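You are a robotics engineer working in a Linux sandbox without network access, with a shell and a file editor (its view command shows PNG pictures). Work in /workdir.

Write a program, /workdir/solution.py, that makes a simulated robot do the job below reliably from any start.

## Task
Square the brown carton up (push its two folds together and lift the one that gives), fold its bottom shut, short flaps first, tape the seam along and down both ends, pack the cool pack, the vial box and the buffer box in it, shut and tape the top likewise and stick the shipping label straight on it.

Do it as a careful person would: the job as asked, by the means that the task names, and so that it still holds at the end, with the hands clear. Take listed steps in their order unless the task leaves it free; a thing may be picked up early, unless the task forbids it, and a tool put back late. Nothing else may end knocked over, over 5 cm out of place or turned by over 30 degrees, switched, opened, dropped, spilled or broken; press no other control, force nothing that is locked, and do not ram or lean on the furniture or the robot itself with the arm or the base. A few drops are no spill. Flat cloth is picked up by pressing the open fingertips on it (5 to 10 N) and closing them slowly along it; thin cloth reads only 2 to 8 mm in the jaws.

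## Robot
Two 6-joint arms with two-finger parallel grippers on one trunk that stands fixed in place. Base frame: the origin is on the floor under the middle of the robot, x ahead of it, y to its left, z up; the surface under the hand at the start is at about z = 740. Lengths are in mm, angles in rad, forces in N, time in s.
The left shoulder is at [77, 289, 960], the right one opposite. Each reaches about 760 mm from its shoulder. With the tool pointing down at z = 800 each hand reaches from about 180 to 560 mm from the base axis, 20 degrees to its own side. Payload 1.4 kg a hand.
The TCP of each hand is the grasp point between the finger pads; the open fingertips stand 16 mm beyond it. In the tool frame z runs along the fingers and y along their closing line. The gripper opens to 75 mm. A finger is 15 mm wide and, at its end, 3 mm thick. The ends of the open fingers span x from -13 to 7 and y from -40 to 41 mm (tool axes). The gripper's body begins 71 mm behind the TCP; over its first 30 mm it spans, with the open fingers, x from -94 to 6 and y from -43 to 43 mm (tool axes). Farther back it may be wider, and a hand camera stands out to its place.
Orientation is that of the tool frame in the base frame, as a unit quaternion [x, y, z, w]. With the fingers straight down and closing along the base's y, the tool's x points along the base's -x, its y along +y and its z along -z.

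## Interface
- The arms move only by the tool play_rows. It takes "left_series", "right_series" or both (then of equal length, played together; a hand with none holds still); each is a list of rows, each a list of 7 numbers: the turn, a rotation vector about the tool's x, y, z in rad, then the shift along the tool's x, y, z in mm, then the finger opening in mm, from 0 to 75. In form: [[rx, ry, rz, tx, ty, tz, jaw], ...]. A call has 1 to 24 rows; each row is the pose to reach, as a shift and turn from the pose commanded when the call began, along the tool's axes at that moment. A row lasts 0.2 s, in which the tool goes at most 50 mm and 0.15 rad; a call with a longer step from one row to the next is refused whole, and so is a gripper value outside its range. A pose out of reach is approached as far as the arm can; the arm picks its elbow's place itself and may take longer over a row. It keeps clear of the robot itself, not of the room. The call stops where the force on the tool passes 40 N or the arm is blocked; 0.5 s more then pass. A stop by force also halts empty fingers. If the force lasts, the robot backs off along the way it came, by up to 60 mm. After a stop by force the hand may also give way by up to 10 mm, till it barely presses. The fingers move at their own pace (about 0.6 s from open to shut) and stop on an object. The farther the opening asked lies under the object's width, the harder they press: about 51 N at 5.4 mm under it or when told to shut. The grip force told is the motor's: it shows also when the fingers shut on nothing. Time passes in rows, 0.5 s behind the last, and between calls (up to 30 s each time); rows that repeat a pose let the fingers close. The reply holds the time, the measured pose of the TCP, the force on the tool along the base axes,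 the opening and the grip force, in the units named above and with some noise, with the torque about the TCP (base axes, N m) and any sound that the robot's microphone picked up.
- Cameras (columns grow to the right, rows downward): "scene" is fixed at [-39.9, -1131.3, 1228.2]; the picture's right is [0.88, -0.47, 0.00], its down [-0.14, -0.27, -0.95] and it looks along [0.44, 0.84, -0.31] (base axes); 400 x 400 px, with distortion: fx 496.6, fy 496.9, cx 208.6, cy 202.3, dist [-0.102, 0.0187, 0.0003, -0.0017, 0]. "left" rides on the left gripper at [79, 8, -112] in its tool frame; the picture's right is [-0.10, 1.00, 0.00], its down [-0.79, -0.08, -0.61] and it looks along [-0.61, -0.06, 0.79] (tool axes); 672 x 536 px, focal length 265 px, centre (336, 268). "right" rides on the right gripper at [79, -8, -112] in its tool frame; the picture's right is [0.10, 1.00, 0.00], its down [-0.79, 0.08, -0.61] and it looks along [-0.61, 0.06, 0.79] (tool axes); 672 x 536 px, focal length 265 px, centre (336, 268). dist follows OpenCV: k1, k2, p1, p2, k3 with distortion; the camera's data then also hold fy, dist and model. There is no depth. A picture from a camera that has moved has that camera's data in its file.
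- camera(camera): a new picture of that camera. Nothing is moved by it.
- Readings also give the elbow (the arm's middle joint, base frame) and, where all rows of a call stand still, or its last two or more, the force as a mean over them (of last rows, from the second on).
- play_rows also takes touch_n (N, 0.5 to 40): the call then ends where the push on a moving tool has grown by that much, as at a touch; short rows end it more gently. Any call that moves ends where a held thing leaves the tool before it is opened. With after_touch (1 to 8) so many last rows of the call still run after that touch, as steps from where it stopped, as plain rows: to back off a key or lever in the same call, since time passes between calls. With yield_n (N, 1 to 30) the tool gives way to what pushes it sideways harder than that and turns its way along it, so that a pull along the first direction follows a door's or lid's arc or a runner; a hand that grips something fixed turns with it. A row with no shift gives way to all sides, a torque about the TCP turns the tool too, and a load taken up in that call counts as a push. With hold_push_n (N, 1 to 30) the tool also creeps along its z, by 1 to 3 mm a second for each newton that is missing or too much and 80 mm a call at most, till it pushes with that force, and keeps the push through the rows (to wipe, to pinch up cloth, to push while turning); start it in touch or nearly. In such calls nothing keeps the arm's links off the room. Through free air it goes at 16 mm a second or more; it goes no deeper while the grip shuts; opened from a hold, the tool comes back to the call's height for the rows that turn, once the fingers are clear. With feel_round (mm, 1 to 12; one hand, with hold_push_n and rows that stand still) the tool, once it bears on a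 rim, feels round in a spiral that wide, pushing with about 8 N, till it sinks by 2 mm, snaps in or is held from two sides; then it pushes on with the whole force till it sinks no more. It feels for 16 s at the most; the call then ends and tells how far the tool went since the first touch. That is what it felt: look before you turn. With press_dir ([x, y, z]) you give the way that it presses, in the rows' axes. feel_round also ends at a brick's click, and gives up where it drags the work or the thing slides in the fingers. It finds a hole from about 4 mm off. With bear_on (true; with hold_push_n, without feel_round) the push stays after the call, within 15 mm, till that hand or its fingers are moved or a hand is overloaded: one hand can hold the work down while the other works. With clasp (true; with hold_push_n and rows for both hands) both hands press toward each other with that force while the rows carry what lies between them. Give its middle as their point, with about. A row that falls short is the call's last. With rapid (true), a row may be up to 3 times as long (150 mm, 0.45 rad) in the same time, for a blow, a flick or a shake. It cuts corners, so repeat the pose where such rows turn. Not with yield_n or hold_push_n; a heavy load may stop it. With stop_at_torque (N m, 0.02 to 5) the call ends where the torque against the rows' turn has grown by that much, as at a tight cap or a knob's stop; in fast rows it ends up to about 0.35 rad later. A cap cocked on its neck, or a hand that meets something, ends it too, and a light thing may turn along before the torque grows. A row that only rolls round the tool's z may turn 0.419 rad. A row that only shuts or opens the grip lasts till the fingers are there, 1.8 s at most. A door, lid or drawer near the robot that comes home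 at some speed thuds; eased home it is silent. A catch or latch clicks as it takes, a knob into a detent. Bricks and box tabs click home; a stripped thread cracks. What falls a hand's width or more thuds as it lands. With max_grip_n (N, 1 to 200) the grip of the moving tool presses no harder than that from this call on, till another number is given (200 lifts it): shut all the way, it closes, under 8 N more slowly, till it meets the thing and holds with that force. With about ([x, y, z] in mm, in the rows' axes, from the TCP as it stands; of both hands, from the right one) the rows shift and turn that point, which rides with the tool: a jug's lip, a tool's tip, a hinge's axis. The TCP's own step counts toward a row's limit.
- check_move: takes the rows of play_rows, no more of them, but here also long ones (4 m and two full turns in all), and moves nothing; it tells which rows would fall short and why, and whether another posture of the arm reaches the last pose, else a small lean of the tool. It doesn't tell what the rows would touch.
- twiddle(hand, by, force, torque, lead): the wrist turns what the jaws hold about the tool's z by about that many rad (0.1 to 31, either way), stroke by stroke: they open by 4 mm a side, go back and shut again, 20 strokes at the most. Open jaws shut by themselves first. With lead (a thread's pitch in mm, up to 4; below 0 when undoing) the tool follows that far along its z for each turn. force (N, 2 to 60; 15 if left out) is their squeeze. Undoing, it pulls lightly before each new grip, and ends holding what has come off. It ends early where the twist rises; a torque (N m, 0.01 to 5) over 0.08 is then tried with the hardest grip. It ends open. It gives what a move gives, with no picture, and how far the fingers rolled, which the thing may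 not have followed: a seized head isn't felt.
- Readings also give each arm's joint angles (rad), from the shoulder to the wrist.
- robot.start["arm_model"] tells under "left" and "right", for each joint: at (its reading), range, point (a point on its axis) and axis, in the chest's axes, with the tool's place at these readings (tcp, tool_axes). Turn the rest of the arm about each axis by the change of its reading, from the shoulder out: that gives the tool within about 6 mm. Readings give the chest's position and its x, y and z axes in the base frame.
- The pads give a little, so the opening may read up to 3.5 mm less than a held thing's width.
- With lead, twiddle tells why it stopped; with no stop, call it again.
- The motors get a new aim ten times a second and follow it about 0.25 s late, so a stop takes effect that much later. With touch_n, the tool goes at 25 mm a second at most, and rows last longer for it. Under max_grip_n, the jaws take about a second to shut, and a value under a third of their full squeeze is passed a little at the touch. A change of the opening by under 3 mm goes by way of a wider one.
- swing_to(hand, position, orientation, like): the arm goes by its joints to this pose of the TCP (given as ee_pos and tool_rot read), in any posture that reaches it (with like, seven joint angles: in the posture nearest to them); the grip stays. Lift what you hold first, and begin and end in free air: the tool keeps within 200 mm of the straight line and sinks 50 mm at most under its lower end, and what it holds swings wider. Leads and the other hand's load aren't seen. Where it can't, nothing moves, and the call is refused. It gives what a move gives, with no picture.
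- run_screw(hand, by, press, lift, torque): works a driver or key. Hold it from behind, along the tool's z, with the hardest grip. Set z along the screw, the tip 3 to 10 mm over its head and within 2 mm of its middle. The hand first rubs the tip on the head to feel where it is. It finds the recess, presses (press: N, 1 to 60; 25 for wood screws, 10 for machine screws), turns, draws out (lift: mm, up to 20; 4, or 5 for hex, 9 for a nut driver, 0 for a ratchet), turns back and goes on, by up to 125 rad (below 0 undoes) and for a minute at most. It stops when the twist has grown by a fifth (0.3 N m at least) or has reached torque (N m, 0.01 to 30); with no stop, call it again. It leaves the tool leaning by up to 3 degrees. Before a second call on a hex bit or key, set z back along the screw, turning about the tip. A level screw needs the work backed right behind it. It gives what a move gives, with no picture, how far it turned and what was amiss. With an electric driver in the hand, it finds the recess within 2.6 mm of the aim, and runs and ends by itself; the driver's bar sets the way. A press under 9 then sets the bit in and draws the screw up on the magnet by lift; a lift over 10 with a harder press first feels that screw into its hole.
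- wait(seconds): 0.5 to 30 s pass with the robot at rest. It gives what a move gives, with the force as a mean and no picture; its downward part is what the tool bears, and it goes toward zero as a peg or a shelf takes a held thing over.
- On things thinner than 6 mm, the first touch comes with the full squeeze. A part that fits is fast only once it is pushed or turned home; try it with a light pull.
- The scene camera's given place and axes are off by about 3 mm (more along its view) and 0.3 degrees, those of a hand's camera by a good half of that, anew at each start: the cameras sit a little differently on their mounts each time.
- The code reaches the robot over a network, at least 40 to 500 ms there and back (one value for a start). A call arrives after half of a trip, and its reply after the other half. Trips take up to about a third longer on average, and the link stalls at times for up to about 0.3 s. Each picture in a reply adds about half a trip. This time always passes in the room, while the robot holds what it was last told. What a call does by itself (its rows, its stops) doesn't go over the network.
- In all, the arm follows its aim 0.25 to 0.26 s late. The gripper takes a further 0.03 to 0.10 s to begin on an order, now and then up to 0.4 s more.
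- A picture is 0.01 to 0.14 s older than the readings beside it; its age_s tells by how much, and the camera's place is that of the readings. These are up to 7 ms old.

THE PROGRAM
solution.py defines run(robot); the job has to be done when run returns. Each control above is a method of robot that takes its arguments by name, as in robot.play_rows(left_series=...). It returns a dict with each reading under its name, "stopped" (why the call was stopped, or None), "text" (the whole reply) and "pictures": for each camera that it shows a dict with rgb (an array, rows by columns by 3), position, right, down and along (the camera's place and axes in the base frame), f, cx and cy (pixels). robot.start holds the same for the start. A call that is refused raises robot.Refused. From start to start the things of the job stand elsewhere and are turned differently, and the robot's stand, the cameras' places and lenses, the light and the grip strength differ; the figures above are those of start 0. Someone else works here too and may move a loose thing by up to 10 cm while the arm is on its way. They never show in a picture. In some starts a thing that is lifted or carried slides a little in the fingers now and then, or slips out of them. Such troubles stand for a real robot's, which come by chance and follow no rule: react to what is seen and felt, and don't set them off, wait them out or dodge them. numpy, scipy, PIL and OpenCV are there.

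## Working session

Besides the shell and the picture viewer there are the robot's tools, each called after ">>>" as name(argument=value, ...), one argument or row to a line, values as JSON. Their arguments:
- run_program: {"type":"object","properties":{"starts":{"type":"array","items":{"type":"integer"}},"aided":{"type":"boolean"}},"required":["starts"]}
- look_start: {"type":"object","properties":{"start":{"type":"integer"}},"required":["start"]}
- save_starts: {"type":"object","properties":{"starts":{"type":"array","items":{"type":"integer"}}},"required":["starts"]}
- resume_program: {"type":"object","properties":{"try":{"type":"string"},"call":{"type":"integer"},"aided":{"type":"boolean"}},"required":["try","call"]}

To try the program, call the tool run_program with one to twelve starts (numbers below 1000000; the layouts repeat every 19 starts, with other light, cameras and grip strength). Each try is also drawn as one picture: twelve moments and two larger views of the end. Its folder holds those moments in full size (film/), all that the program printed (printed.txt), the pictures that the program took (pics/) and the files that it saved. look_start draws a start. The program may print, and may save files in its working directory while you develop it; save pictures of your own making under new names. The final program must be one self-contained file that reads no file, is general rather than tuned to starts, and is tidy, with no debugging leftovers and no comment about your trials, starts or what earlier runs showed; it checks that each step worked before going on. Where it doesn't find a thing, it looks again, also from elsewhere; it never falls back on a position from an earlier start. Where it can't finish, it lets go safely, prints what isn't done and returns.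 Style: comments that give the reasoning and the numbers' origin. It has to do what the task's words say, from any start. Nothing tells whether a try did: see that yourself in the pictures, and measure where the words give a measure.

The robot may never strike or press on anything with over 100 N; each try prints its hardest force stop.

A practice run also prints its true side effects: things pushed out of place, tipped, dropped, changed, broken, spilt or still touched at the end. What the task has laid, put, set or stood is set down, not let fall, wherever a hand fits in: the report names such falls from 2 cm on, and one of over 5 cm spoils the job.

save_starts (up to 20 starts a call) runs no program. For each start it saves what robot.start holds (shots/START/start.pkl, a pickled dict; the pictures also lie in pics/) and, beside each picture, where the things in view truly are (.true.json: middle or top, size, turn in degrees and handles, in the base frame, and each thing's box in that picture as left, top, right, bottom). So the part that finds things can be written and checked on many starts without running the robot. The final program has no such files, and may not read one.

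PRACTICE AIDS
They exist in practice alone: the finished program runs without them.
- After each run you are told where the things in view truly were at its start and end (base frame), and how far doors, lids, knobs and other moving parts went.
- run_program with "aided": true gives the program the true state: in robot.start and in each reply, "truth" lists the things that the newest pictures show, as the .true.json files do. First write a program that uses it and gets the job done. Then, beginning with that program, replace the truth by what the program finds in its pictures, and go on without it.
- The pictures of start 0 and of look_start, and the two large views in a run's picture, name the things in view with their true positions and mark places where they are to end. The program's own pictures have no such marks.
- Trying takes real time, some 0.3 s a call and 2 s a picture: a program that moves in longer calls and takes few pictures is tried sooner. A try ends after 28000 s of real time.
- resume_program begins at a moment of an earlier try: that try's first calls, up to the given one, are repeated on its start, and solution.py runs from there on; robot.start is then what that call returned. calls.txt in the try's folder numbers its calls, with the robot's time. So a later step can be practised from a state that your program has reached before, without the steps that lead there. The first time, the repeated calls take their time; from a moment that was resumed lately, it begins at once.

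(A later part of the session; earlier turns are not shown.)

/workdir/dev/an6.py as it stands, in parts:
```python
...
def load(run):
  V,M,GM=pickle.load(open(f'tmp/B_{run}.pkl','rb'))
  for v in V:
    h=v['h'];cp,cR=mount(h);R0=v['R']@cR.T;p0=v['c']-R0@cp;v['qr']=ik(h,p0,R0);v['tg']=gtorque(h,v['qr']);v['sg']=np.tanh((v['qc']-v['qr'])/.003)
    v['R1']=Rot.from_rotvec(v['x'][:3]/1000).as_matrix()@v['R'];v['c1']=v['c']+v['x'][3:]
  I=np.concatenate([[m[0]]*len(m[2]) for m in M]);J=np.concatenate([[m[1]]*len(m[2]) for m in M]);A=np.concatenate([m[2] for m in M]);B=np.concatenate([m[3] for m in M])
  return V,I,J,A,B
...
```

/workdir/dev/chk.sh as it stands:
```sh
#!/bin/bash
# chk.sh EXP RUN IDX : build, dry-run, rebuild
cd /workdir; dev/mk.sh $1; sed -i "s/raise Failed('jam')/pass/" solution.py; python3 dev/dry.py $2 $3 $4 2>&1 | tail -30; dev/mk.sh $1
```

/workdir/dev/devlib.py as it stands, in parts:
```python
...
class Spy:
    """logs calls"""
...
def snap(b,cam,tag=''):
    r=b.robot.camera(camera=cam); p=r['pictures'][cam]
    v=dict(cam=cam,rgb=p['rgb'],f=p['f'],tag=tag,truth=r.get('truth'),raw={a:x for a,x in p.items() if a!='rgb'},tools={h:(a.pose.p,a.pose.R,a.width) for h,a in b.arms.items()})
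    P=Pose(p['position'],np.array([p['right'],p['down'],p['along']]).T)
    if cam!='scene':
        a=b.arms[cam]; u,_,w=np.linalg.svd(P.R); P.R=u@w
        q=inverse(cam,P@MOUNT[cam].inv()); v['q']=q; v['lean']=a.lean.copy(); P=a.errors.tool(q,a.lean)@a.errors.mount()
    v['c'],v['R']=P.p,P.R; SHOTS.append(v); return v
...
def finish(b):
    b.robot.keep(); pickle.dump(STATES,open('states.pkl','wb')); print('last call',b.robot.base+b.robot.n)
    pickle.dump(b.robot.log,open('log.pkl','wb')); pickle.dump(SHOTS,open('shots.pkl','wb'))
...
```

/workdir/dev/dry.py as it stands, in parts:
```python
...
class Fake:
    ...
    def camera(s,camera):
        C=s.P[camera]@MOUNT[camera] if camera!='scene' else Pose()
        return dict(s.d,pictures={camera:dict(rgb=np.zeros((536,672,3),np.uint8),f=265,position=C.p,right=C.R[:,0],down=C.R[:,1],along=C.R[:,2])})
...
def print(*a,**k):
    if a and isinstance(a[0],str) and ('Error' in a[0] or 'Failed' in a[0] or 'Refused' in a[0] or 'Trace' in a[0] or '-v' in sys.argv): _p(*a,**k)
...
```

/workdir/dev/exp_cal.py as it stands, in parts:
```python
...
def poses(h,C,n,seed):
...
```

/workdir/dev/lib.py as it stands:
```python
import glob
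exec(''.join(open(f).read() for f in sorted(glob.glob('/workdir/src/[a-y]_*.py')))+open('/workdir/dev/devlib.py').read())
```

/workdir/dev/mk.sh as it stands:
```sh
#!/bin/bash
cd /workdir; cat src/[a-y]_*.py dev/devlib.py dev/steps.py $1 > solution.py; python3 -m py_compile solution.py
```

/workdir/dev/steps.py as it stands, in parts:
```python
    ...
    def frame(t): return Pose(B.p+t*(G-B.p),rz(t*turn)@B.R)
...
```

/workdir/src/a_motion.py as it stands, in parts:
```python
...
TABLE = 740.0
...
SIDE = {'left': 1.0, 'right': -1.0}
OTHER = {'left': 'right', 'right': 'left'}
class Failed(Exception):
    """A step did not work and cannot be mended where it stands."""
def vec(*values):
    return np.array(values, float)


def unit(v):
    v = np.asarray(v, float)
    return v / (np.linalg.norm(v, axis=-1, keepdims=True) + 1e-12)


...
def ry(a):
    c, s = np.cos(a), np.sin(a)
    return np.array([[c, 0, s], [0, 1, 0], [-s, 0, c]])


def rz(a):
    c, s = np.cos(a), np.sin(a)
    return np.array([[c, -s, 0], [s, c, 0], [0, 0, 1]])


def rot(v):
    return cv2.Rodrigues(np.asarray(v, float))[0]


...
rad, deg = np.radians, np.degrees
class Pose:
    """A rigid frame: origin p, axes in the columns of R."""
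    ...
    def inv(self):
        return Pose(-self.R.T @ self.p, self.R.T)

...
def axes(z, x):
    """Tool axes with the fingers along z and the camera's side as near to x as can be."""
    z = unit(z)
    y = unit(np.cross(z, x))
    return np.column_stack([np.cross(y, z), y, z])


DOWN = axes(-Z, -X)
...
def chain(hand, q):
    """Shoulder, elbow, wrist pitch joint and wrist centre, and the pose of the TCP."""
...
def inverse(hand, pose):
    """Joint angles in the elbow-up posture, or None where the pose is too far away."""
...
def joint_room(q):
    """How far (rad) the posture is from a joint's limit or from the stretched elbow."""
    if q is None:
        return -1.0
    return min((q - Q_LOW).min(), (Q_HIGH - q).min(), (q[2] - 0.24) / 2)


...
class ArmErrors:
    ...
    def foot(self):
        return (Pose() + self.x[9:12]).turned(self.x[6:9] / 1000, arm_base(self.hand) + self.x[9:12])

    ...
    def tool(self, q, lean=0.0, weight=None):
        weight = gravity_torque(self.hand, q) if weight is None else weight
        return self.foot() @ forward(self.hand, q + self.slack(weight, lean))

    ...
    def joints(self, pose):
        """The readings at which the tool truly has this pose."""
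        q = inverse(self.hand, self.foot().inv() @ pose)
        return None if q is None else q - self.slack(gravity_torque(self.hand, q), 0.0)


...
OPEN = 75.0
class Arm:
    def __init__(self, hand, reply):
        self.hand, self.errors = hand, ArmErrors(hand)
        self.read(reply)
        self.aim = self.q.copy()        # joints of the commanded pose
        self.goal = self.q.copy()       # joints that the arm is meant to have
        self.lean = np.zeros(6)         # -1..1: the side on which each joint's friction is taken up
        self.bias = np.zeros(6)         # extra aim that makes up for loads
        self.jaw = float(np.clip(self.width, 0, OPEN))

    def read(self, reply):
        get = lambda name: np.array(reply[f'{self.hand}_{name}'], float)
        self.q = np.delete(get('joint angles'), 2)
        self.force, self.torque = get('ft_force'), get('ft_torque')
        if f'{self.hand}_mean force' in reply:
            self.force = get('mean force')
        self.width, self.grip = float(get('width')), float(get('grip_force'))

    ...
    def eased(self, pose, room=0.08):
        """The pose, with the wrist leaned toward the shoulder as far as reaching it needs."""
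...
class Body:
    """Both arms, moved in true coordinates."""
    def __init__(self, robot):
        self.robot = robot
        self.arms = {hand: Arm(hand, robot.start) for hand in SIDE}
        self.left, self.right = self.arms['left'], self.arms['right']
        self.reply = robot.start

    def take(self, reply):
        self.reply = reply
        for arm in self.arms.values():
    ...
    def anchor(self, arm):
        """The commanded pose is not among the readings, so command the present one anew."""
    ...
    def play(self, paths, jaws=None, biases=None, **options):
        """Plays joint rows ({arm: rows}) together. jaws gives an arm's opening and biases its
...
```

```bash
cd /workdir; cat dev/an3.py; python3 - <<'E'
exec(open('/workdir/dev/lib.py').read())
for c in '37':
    x=pickle.load(open(f'tmp/cal_{c}.pkl','rb'))
    print(np.c_[x['left'].reshape(6,6),x['right'].reshape(6,6)])
s=pickle.load(open('shots/3/start.pkl','rb')); print(s.keys()); print({k:v for k,v in s['pictures']['left'].items() if k!='rgb'}); print({k:v for k,v in s['pictures']['scene'].items() if k!='rgb'})
print([(round(pickle.load(open(f'shots/{i}/start.pkl','rb'))['pictures']['left']['f'],1),round(pickle.load(open(f'shots/{i}/start.pkl','rb'))['pictures']['right']['f'],1)) for i in range(19)])
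print([pickle.load(open(f'shots/{i}/start.pkl','rb'))['pictures']['left'].get('dist') for i in range(19)])
print([pickle.load(open(f'shots/{i}/start.pkl','rb'))['pictures']['left']['rgb'].shape for i in range(19)])
E
python3 - <<'E'
from PIL import Image,ImageDraw
W=Image.new('RGB',(5*330,4*330))
for i in range(19):
    im=Image.open(f'/workdir/shots/{i}/pics/000_scene.png').resize((330,330),Image.LANCZOS); ImageDraw.Draw(im).text((4,4),str(i),fill=(255,255,0)); W.paste(im,(i%5*330,i//5*330))
W.save('/workdir/tmp/m.png')
E
```

```text
import pickle,sys,cv2
sys.path.insert(0,'dev')
from kin import *
from scipy.optimize import least_squares
from scipy.ndimage import map_coordinates, gaussian_filter
np.set_printoptions(precision=1,suppress=True,linewidth=170)
run=sys.argv[1]; V=pickle.load(open(f'tmp/V_{run}.pkl','rb'))
C=np.array([415,-25 if run.endswith('3') else 75,740.])
GM={}
for h in SIDE:
    g=cv2.imread(f'tmp/max_{h}.png',0); ims=np.array([v['img'].max(2) for v in V if v['h']==h])
    m=(np.percentile(ims,85,axis=0)<85).astype(np.uint8); n,l=cv2.connectedComponents(m); m=(l==l[520,336]).astype(np.uint8)
    m=cv2.morphologyEx(m,cv2.MORPH_CLOSE,np.ones((15,15))); GM[h]=cv2.dilate(m,np.ones((9,9)))>0
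def proj(v,x,X):
    R=Rot.from_rotvec(x[:3]/1000).as_matrix()@v['R']; P=(X-v['c']-x[3:])@R
    return P[:,:2]/np.maximum(P[:,2:],1)*v['f']+[336,268]
# SIFT
sift=cv2.SIFT_create(3000,contrastThreshold=.015)
for v in V:
    k,d=sift.detectAndCompute(cv2.cvtColor(v['img'],cv2.COLOR_BGR2GRAY),(~GM[v['h']]).astype(np.uint8))
    v['kp']=np.array([p.pt for p in k])+0.25; v['d']=np.sqrt(d/d.sum(1,keepdims=True))
    u=np.c_[(v['kp']-[336,268])/v['f'],np.ones(len(k))]; v['u']=u/np.linalg.norm(u,axis=1,keepdims=True)
M=[]
for i in range(len(V)):
  for j in range(i):
    S=V[i]['d']@V[j]['d'].T; a=S.argmax(1); b=S.argmax(0); top=np.sort(S,1)[:,-2:]
    ok=(b[a]==np.arange(len(a)))&((1-top[:,1])<.6*(1-top[:,0]))
    ui,uj=V[i]['u'][ok],V[j]['u'][a[ok]]
    if len(ui)>=6: M.append([i,j,ui,uj])
print(len(M),sum(len(m[2]) for m in M))
def epi(xi,xj,m):
    vi,vj=V[m[0]],V[m[1]]
    a=m[2]@(Rot.from_rotvec(xi[:3]/1000).as_matrix()@vi['R']).T; b=m[3]@(Rot.from_rotvec(xj[:3]/1000).as_matrix()@vj['R']).T
    t=vj['c']+xj[3:]-vi['c']-xi[3:]; na=np.cross(t,a); nb=np.cross(t,b)
    return 265*(na*b).sum(1)/np.sqrt((na**2).sum(1)+(nb**2).sum(1))
X=np.zeros((len(V),6))
for it,sc in enumerate([10,10,6,4,3,2,1.5,1,1,.7,.7,.5,.5,.5]):
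    H=np.diag(np.tile([1/50**2]*3+[1/8**2]*3,len(V)))*sc**2*4;g=H@X.ravel();rs=[]
    for m in M:
        i,j=m[:2];x=np.r_[X[i],X[j]];r=epi(x[:6],x[6:],m);J=np.zeros((len(r),12))
        for k in range(12):
            y=x.copy();y[k]+=.01;J[:,k]=(epi(y[:6],y[6:],m)-r)/.01
        w=1/(1+(r/sc)**2)**(1 if it<5 else 2);ix=np.r_[i*6:i*6+6,j*6:j*6+6];H[np.ix_(ix,ix)]+=J.T@(J*w[:,None]);g[ix]+=J.T@(w*r);rs.append(r)
    X-=np.linalg.solve(H,g).reshape(-1,6);rs=np.abs(np.concatenate(rs))
print('median',np.median(rs),(rs<1).mean())
sd=np.sqrt(np.diag(np.linalg.inv(H))).reshape(-1,6)*.5
for v,x,s in zip(V,X,sd): v['x']=x; v['sd']=s
pickle.dump((V,M,GM),open(f'tmp/B_{run}.pkl','wb'))
for v in V: print(v['h'][0],v['x'],v['sd'])
[[ -1.4  -0.3  -0.8   0.4   1.4   2.3  -0.4  -0.2   0.4   0.6  -0.8  -0.7]
 [ -9.7 -16.8   0.6  11.8   4.   -5.   -4.   -9.4  -1.4  -7.5  -1.7   1.1]
 [ -1.5   3.3   2.6  41.8 -19.9  37.7  -3.9  -4.2   5.8 -38.3 -16.7  13.2]
 [  0.    1.   -0.1   3.8   8.4   0.6  -0.    0.6   0.1   0.9   4.7   0.2]
 [ -2.8  -1.   -0.4  -0.4  -0.8  -0.9  -1.8  -0.1  -0.4  -1.3  -1.1  -0.8]
 [  0.    0.    0.    1.4   1.7   6.4  -0.   -0.    0.1   1.8   1.4   2.1]]
[[  2.   -0.6  -0.    2.4   0.    0.4   2.1   0.4  -0.1  -0.    0.4   1.7]
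 [ -1.7 -17.1   0.3  11.1   2.   -2.7  -1.2 -12.    1.4  16.5   3.   -1.8]
 [ -0.9   4.7   0.7  38.1 -12.   14.7   3.7  -1.3  -0.7  67.3  34.3  12.1]
 [ -0.    1.   -0.3   6.2   2.2   0.3   0.    1.2   0.6   5.4   4.5   0.7]
 [ -3.6  -0.6   0.3  -0.3  -1.5  -0.7  -2.3  -1.1   0.6   0.9  -0.5  -0.6]
 [ -0.    0.    0.    2.    2.8   3.2   0.   -0.   -0.    0.7   0.8   6.6]]
dict_keys(['stopped', 'text', 't', 'left_ee_pos', 'left_tool_rot', 'left_ft_force', 'left_ft_torque', 'left_width', 'left_grip_force', 'left_joint angles', 'left_elbow', 'right_ee_pos', 'right_tool_rot', 'right_ft_force', 'right_ft_torque', 'right_width', 'right_grip_force', 'right_joint angles', 'right_elbow', 'chest position', 'chest axes', 'pictures', 'arm_model'])
{'position': array([ 224.7,  144.4, 1111.6]), 'right': array([ 0.1,  1. , -0. ]), 'down': array([ 0.8, -0.1,  0.6]), 'along': array([ 0.6, -0.1, -0.8]), 'f': 264.8, 'cx': 336.0, 'cy': 268.0, 'age_s': 0.025}
{'position': array([  64.4,  769.5, 1210. ]), 'right': array([-0.9, -0.5,  0. ]), 'down': array([-0.2,  0.3, -0.9]), 'along': array([ 0.5, -0.8, -0.4]), 'f': 470.2, 'cx': 208.6, 'cy': 202.3, 'fy': 470.5, 'dist': array([-0.1,  0. ,  0. , -0. ,  0. ]), 'model': 'radial', 'age_s': 0.044}
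[(264.8, 264.8), (264.8, 264.8), (264.8, 264.8), (264.8, 264.8), (264.8, 264.8), (264.8, 264.8), (264.8, 264.8), (264.8, 264.8), (264.8, 264.8), (264.8, 264.8), (264.8, 264.8), (264.8, 264.8), (264.8, 264.8), (264.8, 264.8), (264.8, 264.8), (264.8, 264.8), (264.8, 264.8), (264.8, 264.8), (264.8, 264.8)]
[None, None, None, None, None, None, None, None, None, None, None, None, None, None, None, None, None, None, None]
[(536, 672, 3), (536, 672, 3), (536, 672, 3), (536, 672, 3), (536, 672, 3), (536, 672, 3), (536, 672, 3), (536, 672, 3), (536, 672, 3), (536, 672, 3), (536, 672, 3), (536, 672, 3), (536, 672, 3), (536, 672, 3), (536, 672, 3), (536, 672, 3), (536, 672, 3), (536, 672, 3), (536, 672, 3)]
```

View /workdir/tmp/m.png

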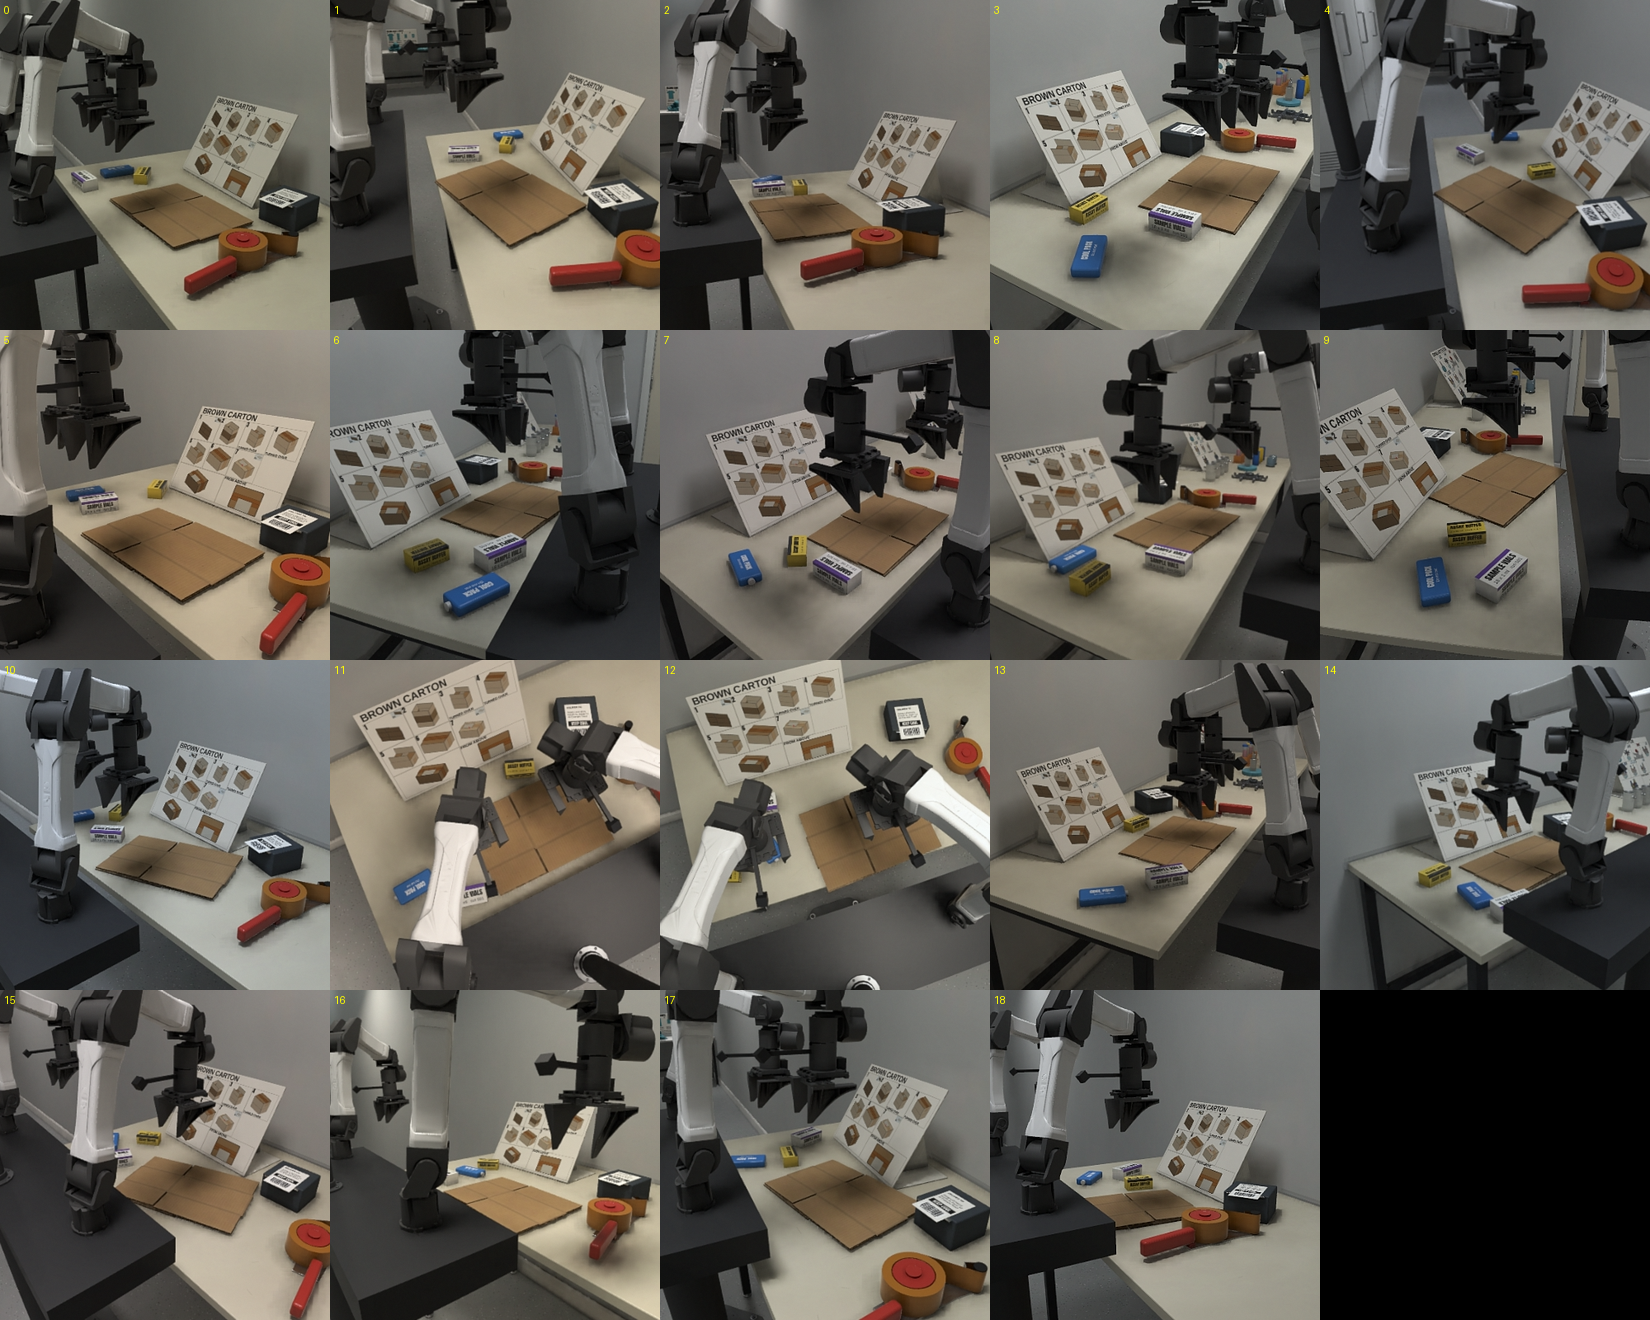

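```bash
cd /workdir; cat > src/b_room.py <<'E'


# ----------------------------------------------------------------- clearance

def finger_corners(jaw, side):
    """A finger is a pyramid: 16 x 3 mm at its end, 96 x 33 mm at its root, 82 mm farther back."""
    return np.array([(x, side * (jaw / 2 + y), z) for z, back, thick in ((16, -10, 3), (-66, -90, 33))
                     for x in (back, 6) for y in (0, thick)], float)


def corners(low, high):
    return np.array(list(itertools.product(*zip(low, high))), float)


def balls_along(a, b, radius):
    count = int(np.linalg.norm(b - a) / 30) + 2
    return np.c_[np.linspace(a, b, count), np.full(count, radius)]


def hand_balls(jaw):
    """Balls (x, y, z, radius) in the tool frame that cover fingers, rails, housing and camera."""
    ends = np.vstack([finger_corners(jaw, side).reshape(2, 4, 3).transpose(1, 0, 2) for side in (-1, 1)])
    rails = [balls_along(vec(x, -40, -78), vec(x, 40, -78), 12) for x in (-80, -42, -4)]
    return np.vstack([balls_along(tip, root, 1) for tip, root in ends] + rails + [
        balls_along(vec(-44, 0, -110), vec(-44, 0, -175), 35), balls_along(vec(0, 0, -135), vec(55, 0, -135), 13),
        [(84, 0, -122, 31)]])


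def placed(pose, balls):
    return np.c_[pose @ balls[:, :3], balls[:, 3]]


def link_balls(hand, q):
    """Balls that cover the upper arm, the forearm, the wrist and the motor that stands out of it."""
    (shoulder, elbow, pitch, wrist), _ = chain(hand, q)
    plane = rz(-SIDE[hand] * q[0])
    knee = pitch - 245 * (plane @ ry(q[1] + q[2]))[:, 2]
    motor = wrist - 60 * (plane @ ry(q[1:4].sum()))[:, 0]
    return np.vstack([balls_along(shoulder, elbow, 42), balls_along(elbow, knee, 45), balls_along(knee, pitch, 36),
                      balls_along(pitch, wrist, 40), [(*motor, 36)]])


def arm_balls(arm, q, jaw=None):
    """The arm at these readings, with what it holds."""
    hand = np.vstack([hand_balls(arm.jaw if jaw is None else jaw), arm.held])
    return np.vstack([placed(arm.errors.foot(), link_balls(arm.hand, q)), placed(arm.errors.tool(q), hand)])


def ball_gap(a, b):
    return (np.linalg.norm(a[:, None, :3] - b[None, :, :3], axis=2) - a[:, None, 3] - b[None, :, 3]).min()


class Block:
    """A box-shaped obstacle, between two corners given in its own frame."""

    def __init__(self, frame, low, high):
        self.frame, self.low, self.high = frame, vec(*low), vec(*high)

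    def gap(self, balls):
        points = self.frame.inv() @ balls[:, :3]
        out = np.maximum(self.low - points, points - self.high)
        return (np.linalg.norm(np.maximum(out, 0), axis=1) + np.minimum(out.max(axis=1), 0) - balls[:, 3]).min()

    def corners(self):
        return self.frame @ corners(self.low, self.high)


TABLE_TOP = Block(Pose(), (140, -2000, 0), (2000, 2000, TABLE))
PLATFORM = Block(Pose(), (-100, -380, 855), (130, 380, 893))
# Till the table has been surveyed: things up to 90 mm high anywhere, and a leaflet that leans
# back by 28 degrees from a line 520 mm ahead.
UNSEEN = {'things': Block(Pose(), (140, -2000, 0), (2000, 2000, TABLE + 90)),
          'leaflet': Block(Pose((520, 0, TABLE), ry(rad(28))), (0, -2000, -100), (500, 2000, 330))}


def clearance(body, arm, q, jaw=None, skip=()):
    """The least gap (mm) to the table, the things on it and the robot's other parts. The
    robot's own guard stops an arm about 30 mm before this model of the other one."""
    balls = arm_balls(arm, q, jaw)
    other = body.arms[OTHER[arm.hand]]
    blocks = [TABLE_TOP, PLATFORM] + [block for name, block in body.things.items() if name not in skip]
    return min(min(block.gap(balls[4:]) for block in blocks), ball_gap(balls, arm_balls(other, other.goal)) - 30)


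def rest_pose(hand):
    return Pose((290, 400 * SIDE[hand], 1040), DOWN)


def route(body, arm, pose, jaw=None, margin=20.0):
    """Joint rows to a pose through free air: direct, or by way of raised poses. Near its ends
    the way may be as tight as the ends themselves."""
    start, end = arm.goal, arm.errors.joints(pose)
    if joint_room(end) < 0:
        raise Failed(f'the {arm.hand} arm does not reach {np.round(pose.p)}')
    jaw = max(arm.jaw, jaw or 0)

    def raised(q, rise):
        return arm.errors.joints(arm.eased(arm.errors.tool(q) + rise * Z))

    def rows(stops):
        return np.vstack([np.linspace(a, b, int(np.abs(b - a).max() / 0.1) + 2)[1:] for a, b in zip(stops, stops[1:])])

    rest = arm.errors.joints(rest_pose(arm.hand))
    ways = [[]] + [way for rise in (60, 130, 200) for way in (
        [raised(end, rise)], [raised(start, rise)], [raised(start, rise), raised(end, rise)])]
    ways += [[rest], [raised(start, 100), rest, raised(end, 100)]]
    tight = [clearance(body, arm, q, jaw) - 3 for q in (start, end)]
    best = None
    for way in ways:
        if any(joint_room(q) < 0.02 for q in way):
            continue
        path = rows([start] + way + [end])
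        spare = min(clearance(body, arm, q, jaw)
                    - min(margin, tight[0] + 40 * np.abs(q - start).max(), tight[1] + 40 * np.abs(q - end).max())
                    for q in path)
        if best is None or spare > best[0]:
            best = spare, path
        if spare >= 0:
            break
    if best[0] < -0.75 * margin:
        raise Failed(f'the {arm.hand} arm finds no free way to {np.round(pose.p)}')
    return list(best[1])


def travel(body, arm, pose, jaw=None):
    """Takes a hand through free air to a pose."""
    why = body.play({arm: route(body, arm, pose, jaw)}, None if jaw is None else {arm: jaw})
    if why:
        raise Failed(f'the {arm.hand} arm was stopped on its way: {why}')
E
python3 - <<'E'
s=open('/workdir/src/a_motion.py').read()
s=s.replace("""        self.jaw = float(np.clip(self.width, 0, OPEN))
""","""        self.jaw = float(np.clip(self.width, 0, OPEN))
        self.held = np.zeros((0, 4))    # balls, in the tool frame, that cover what the hand holds
""")
s=s.replace("""        self.reply = robot.start

""","""        self.reply = robot.start
        self.things = {}                # obstacles by name

""")
open('/workdir/src/a_motion.py','w').write(s)
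E
cat > src/c_sight.py <<'E'


# ------------------------------------------------------------------ pictures

def aimed(arm, eye, target, roll=0.0, pixel=(336, 140)):
    """The tool pose with the camera at `eye` and the target at a pixel that the fingers leave free."""
    mount = arm.errors.mount()
    ray = mount.R @ unit((pixel[0] - 336, pixel[1] - 268, 265))
    sight = unit(np.subtract(target, eye))
    R = rot(sight * roll) @ axes(sight, -Z - 0.2 * X) @ axes(ray, X).T
    return Pose(eye - R @ mount.p, R)


def survey_poses(body, arm):
    """Views of the middle and of this arm's side of the table, with the joints spread as far
    as can be, since the calibration learns each joint's error from its changes."""
    chance = np.random.default_rng(0)
    chosen = []
    spots = [(420, -20)] * 6 + [(500, 60)] * 3 + [(440, 220)] * 2 + [(470, 360)] * 3 + [(380, 500)] * 2
    for x, y in spots:
        target, options = vec(x, y * SIDE[arm.hand], TABLE), []
        while len(options) < 14:
            eye = target + chance.uniform((-250, -280, 200), (60, 280, 360))
            pose = aimed(arm, eye, target, chance.uniform(-2, 2), chance.uniform((290, 110), (380, 170)))
            q = arm.errors.joints(pose)
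            if joint_room(q) > 0.2 and clearance(body, arm, q, OPEN) > 30:
                options.append((min([np.linalg.norm(q - other) for other, _ in chosen], default=0), q, pose))
        chosen.append(max(options, key=lambda option: option[0])[1:])
    tour, here = [], arm.goal
    while chosen:
        here, pose = chosen.pop(int(np.argmin([np.abs(q - here).max() for q, _ in chosen])))
        tour.append(pose)
    return tour
E
cat > dev/e40.py <<'E'
def run(robot):
    b=Body(Spy(robot)); b.things.update(UNSEEN); t0=time.time()
    try:
        for a in b.arms.values(): b.anchor(a)
        travel(b,b.left,rest_pose('left'),75)
        for a in (b.right,b.left):
            for P in survey_poses(b,a):
                travel(b,a,P,75); v=snap(b,a.hand); v['other']=b.arms[OTHER[a.hand]].q.copy(); del v['rgb']
            travel(b,a,rest_pose(a.hand))
    except Exception as e: print(repr(e))
    print('real',time.time()-t0); finish(b)
E
time dev/chk.sh dev/e40.py 005_start7 0 -v
```

```text
Failed('the left arm does not reach [ 290.  400. 1040.]')
real 0.004577159881591797
last call 2
dry ok, t=0
real	0m1.586s
user	0m1.320s
sys	0m0.208s
```

```bash
cd /workdir; python3 - <<'E'
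exec(open('/workdir/dev/lib.py').read())
for p in ((300,400,1000),(330,400,1020),(300,450,1020),(330,350,1030)):
  for l in (0,20,35,50):
    P=Pose(p,ry(-rad(l))@DOWN); q=inverse('left',P); print(p,l,'%.2f'%joint_room(q),deg(q),(P@hand_balls(75)[:,:3]).min(0))
E
```

```text
(300, 400, 1000) 0 0.13 [-19.4   6.4  93.3  80.3  90.  -19.4] [216.  329.5 984. ]
(300, 400, 1000) 20 0.44 [-24.  -10.7 109.4  62.9  82.  -22.7] [179.3 329.5 982.9]
(300, 400, 1000) 35 0.67 [-29.  -23.1 121.9  49.7  73.9 -24.4] [161.2 329.5 983.5]
(300, 400, 1000) 50 0.70 [-35.4 -34.8 134.7  35.9  63.7 -24.5] [152.5 329.5 985.1]
(330, 400, 1020) 0 0.03 [-17.7  13.4  80.5  86.2  90.  -17.7] [ 246.   329.5 1004. ]
(330, 400, 1020) 20 0.38 [-21.5  -4.3  99.3  66.2  82.8 -20.3] [ 209.3  329.5 1002.9]
(330, 400, 1020) 35 0.64 [-25.4 -16.9 113.5  51.1  75.8 -21.2] [ 191.2  329.5 1003.5]
(330, 400, 1020) 50 0.82 [-30.3 -28.6 127.7  35.1  67.2 -20.6] [ 182.5  329.5 1005.1]
(300, 450, 1020) 0 0.04 [-27.8  11.4  82.8  85.7  90.  -27.8] [ 216.   379.5 1004. ]
(300, 450, 1020) 20 0.34 [-33.8  -4.5  99.4  68.3  79.  -32.1] [ 179.3  379.5 1002.9]
(300, 450, 1020) 35 0.57 [-39.7 -15.5 111.9  55.3  68.5 -34.2] [ 161.2  379.5 1003.5]
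(300, 450, 1020) 50 0.81 [-46.8 -25.2 124.6  41.4  56.1 -34.4] [ 152.5  379.5 1005.1]
(330, 350, 1030) 0 -0.00 [-9.  11.1 80.9 88.  90.  -9. ] [ 246.   279.5 1014. ]
(330, 350, 1030) 20 0.35 [-11.1  -7.2  99.7  67.8  86.2 -10.5] [ 209.3  279.5 1012.9]
(330, 350, 1030) 35 0.62 [-13.4 -20.7 114.   52.4  82.4 -11. ] [ 191.2  279.5 1013.5]
(330, 350, 1030) 50 0.81 [-16.3 -33.8 128.4  36.5  77.6 -10.7] [ 182.5  279.5 1015.1]
```

```bash
cd /workdir; sed -i 's/return Pose((290, 400 \* SIDE\[hand\], 1040), DOWN)/return Pose((330, 420 * SIDE[hand], 1020), ry(-rad(28)) @ DOWN)/' src/b_room.py; time dev/chk.sh dev/e40.py 005_start7 0 -v; python3 - <<'E'
exec(open('/workdir/dev/lib.py').read())
S=pickle.load(open('/workdir/tmp/shots.pkl','rb'))
for v in S: print(v['cam'][0],v['c'],v['R'][:,2],deg(v['q']))
E
```

```text
real 10.952511548995972
last call 71
dry ok, t=122
r [241.6 -56.4 967.8] [ 0.8 -0.4 -0.4] [ 41.6  16.6 101.7  55.2 122.2  63.1]
r [ 277.1 -149.8  970.1] [ 0.9 -0.  -0.5] [ 11.8   1.9 130.9  11.2  75.3  51.7]
r [ 362.6  -42.9 1099.5] [ 0.2 -0.2 -1. ] [ 20.9  14.3  98.8  56.   69.5 105.4]
r [270.7  72.7 970. ] [ 0.8 -0.1 -0.6] [ 50.6  53.1  47.4  73.5 108.4  54.3]
r [ 245.9  -96.1 1007.5] [ 0.7  0.6 -0.5] [ 55.   15.5  99.7  40.8 113.3  -3.5]
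r [ 207.2 -218.7 1024.9] [ 0.2  0.9 -0.4] [ 71.7 -35.  149.3  19.4 116.2 -51.2]
r [ 383.3 -247.7 1084.5] [-0.   0.7 -0.7] [ 30.8  -9.6 119.5  37.6  87.5 -89.8]
r [ 149.2 -414.5 1006.2] [ 0.8  0.1 -0.6] [ -8.4 -27.6 145.5  37.8 107.  -42.2]
r [ 375.6 -270.4  951.9] [ 0.4  0.9 -0.2] [ 12.1  15.3 105.9  33.6  56.7 -36.9]
r [ 462.5  -60.4 1007.9] [-0.3  0.6 -0.7] [ 45.1  38.3  69.6  58.9  83.4 -80. ]
r [ 381.5 -537.2 1064.4] [ 0.3  0.8 -0.6] [-21.9  20.4  79.   75.   71.5 -90. ]
r [ 209.  -460.3  979.5] [ 0.6  0.8 -0.1] [-33.4 -18.4 130.1  55.3  46.6 -77.9]
r [ 360.7 -211.9 1041.9] [ 0.6  0.5 -0.7] [ 4.7 36.  77.4 65.8 45.7 20.3]
r [ 343.3 -498.6 1010.3] [ 0.1 -0.5 -0.9] [-47.2  43.4  67.1  75.3  86.   37.9]
r [ 234.6 -399.8 1032. ] [ 0.6 -0.3 -0.7] [-49.    9.1 114.8  52.3  56.3  24.4]
r [ 247.4 -262.3 1065.6] [ 0.2 -0.7 -0.7] [-31.6 -53.6 153.9  39.4  78.6 102.2]
l [223.1 527.2 979.4] [ 0.9 -0.4 -0.2] [-47.5  15.9  98.5  64.9  43.6 -54.6]
l [253.  320.3 941.4] [ 0.7 -0.7 -0. ] [  2.3 -21.1 143.6  14.5  58.8 -28.4]
l [ 204.5  294.6 1081.5] [ 0.7  0.6 -0.5] [-14.2 -16.5 111.9  64.  102.3  29.2]
l [ 334.2  411.1 1025.5] [ 0.3  0.3 -0.9] [-42.2  24.9 100.1  55.8  63.9  48.5]
l [ 177.7  252.  1069.1] [ 0.8 -0.2 -0.5] [-17.3 -18.2 135.   46.3  37.1  34.2]
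l [287.8  92.9 969.2] [ 0.9  0.1 -0.4] [ 22.2   4.1 127.5   7.1  85.8  59.3]
l [ 303.5  192.5 1105.2] [ 0.3  0.4 -0.9] [ -6.1 -17.8 126.2  51.2  75.2  97. ]
l [ 206.8  -61.9 1037.8] [ 0.9  0.3 -0.4] [ 54.4  15.9  89.5  56.1 112.9  84.3]
l [ 314.5  137.8 1052.2] [ 0.6 -0.5 -0.6] [25.4 27.6 76.5 64.2 71.9 13.7]
l [189.1 123.2 985.1] [ 0.7 -0.6 -0.4] [ 65.1   3.4 119.9  29.7 122.3  -4.2]
l [221.8 -24.7 995.5] [ 0.6 -0.4 -0.7] [ 70.   54.2  52.2  74.9 128.7  -0.9]
l [ 357.8  110.4 1027.1] [-0.3 -0.5 -0.8] [ 53.2   4.  119.6  34.3  92.2 -90.6]
l [ 535.4  245.2 1055.8] [-0.3 -0.8 -0.5] [  17.1   25.7   75.7   61.2   66.6 -102.7]
l [ 249.2  353.9 1079. ] [ 0.4 -0.4 -0.8] [ 27.2 -39.5 150.2  35.5 116.2 -88.5]
l [240.5 416.7 990. ] [ 0.2 -0.9 -0.5] [ -12.9  -49.5  156.1   41.1   59.8 -106.3]
l [ 168.5  277.  1076. ] [ 0.1  0.8 -0.6] [-83.8 -61.7 143.8  70.   61.2  54.9]
real	0m12.152s
user	0m12.228s
sys	0m0.134s
```

```bash
cd /workdir; dev/mk.sh dev/e40.py; tail -12 solution.py; ls src
```

```text
    b.move(R,at(24),at(16),at(8),at(3),step=8); snap(b,'left'); snap(b,'right'); label_truth(b,B); show(b,R)
def run(robot):
    b=Body(Spy(robot)); b.things.update(UNSEEN); t0=time.time()
    try:
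        for a in b.arms.values(): b.anchor(a)
        travel(b,b.left,rest_pose('left'),75)
        for a in (b.right,b.left):
            for P in survey_poses(b,a):
                travel(b,a,P,75); v=snap(b,a.hand); v['other']=b.arms[OTHER[a.hand]].q.copy(); del v['rgb']
            travel(b,a,rest_pose(a.hand))
    except Exception as e: print(repr(e))
    print('real',time.time()-t0); finish(b)
a_motion.py
b_room.py
c_sight.py
```

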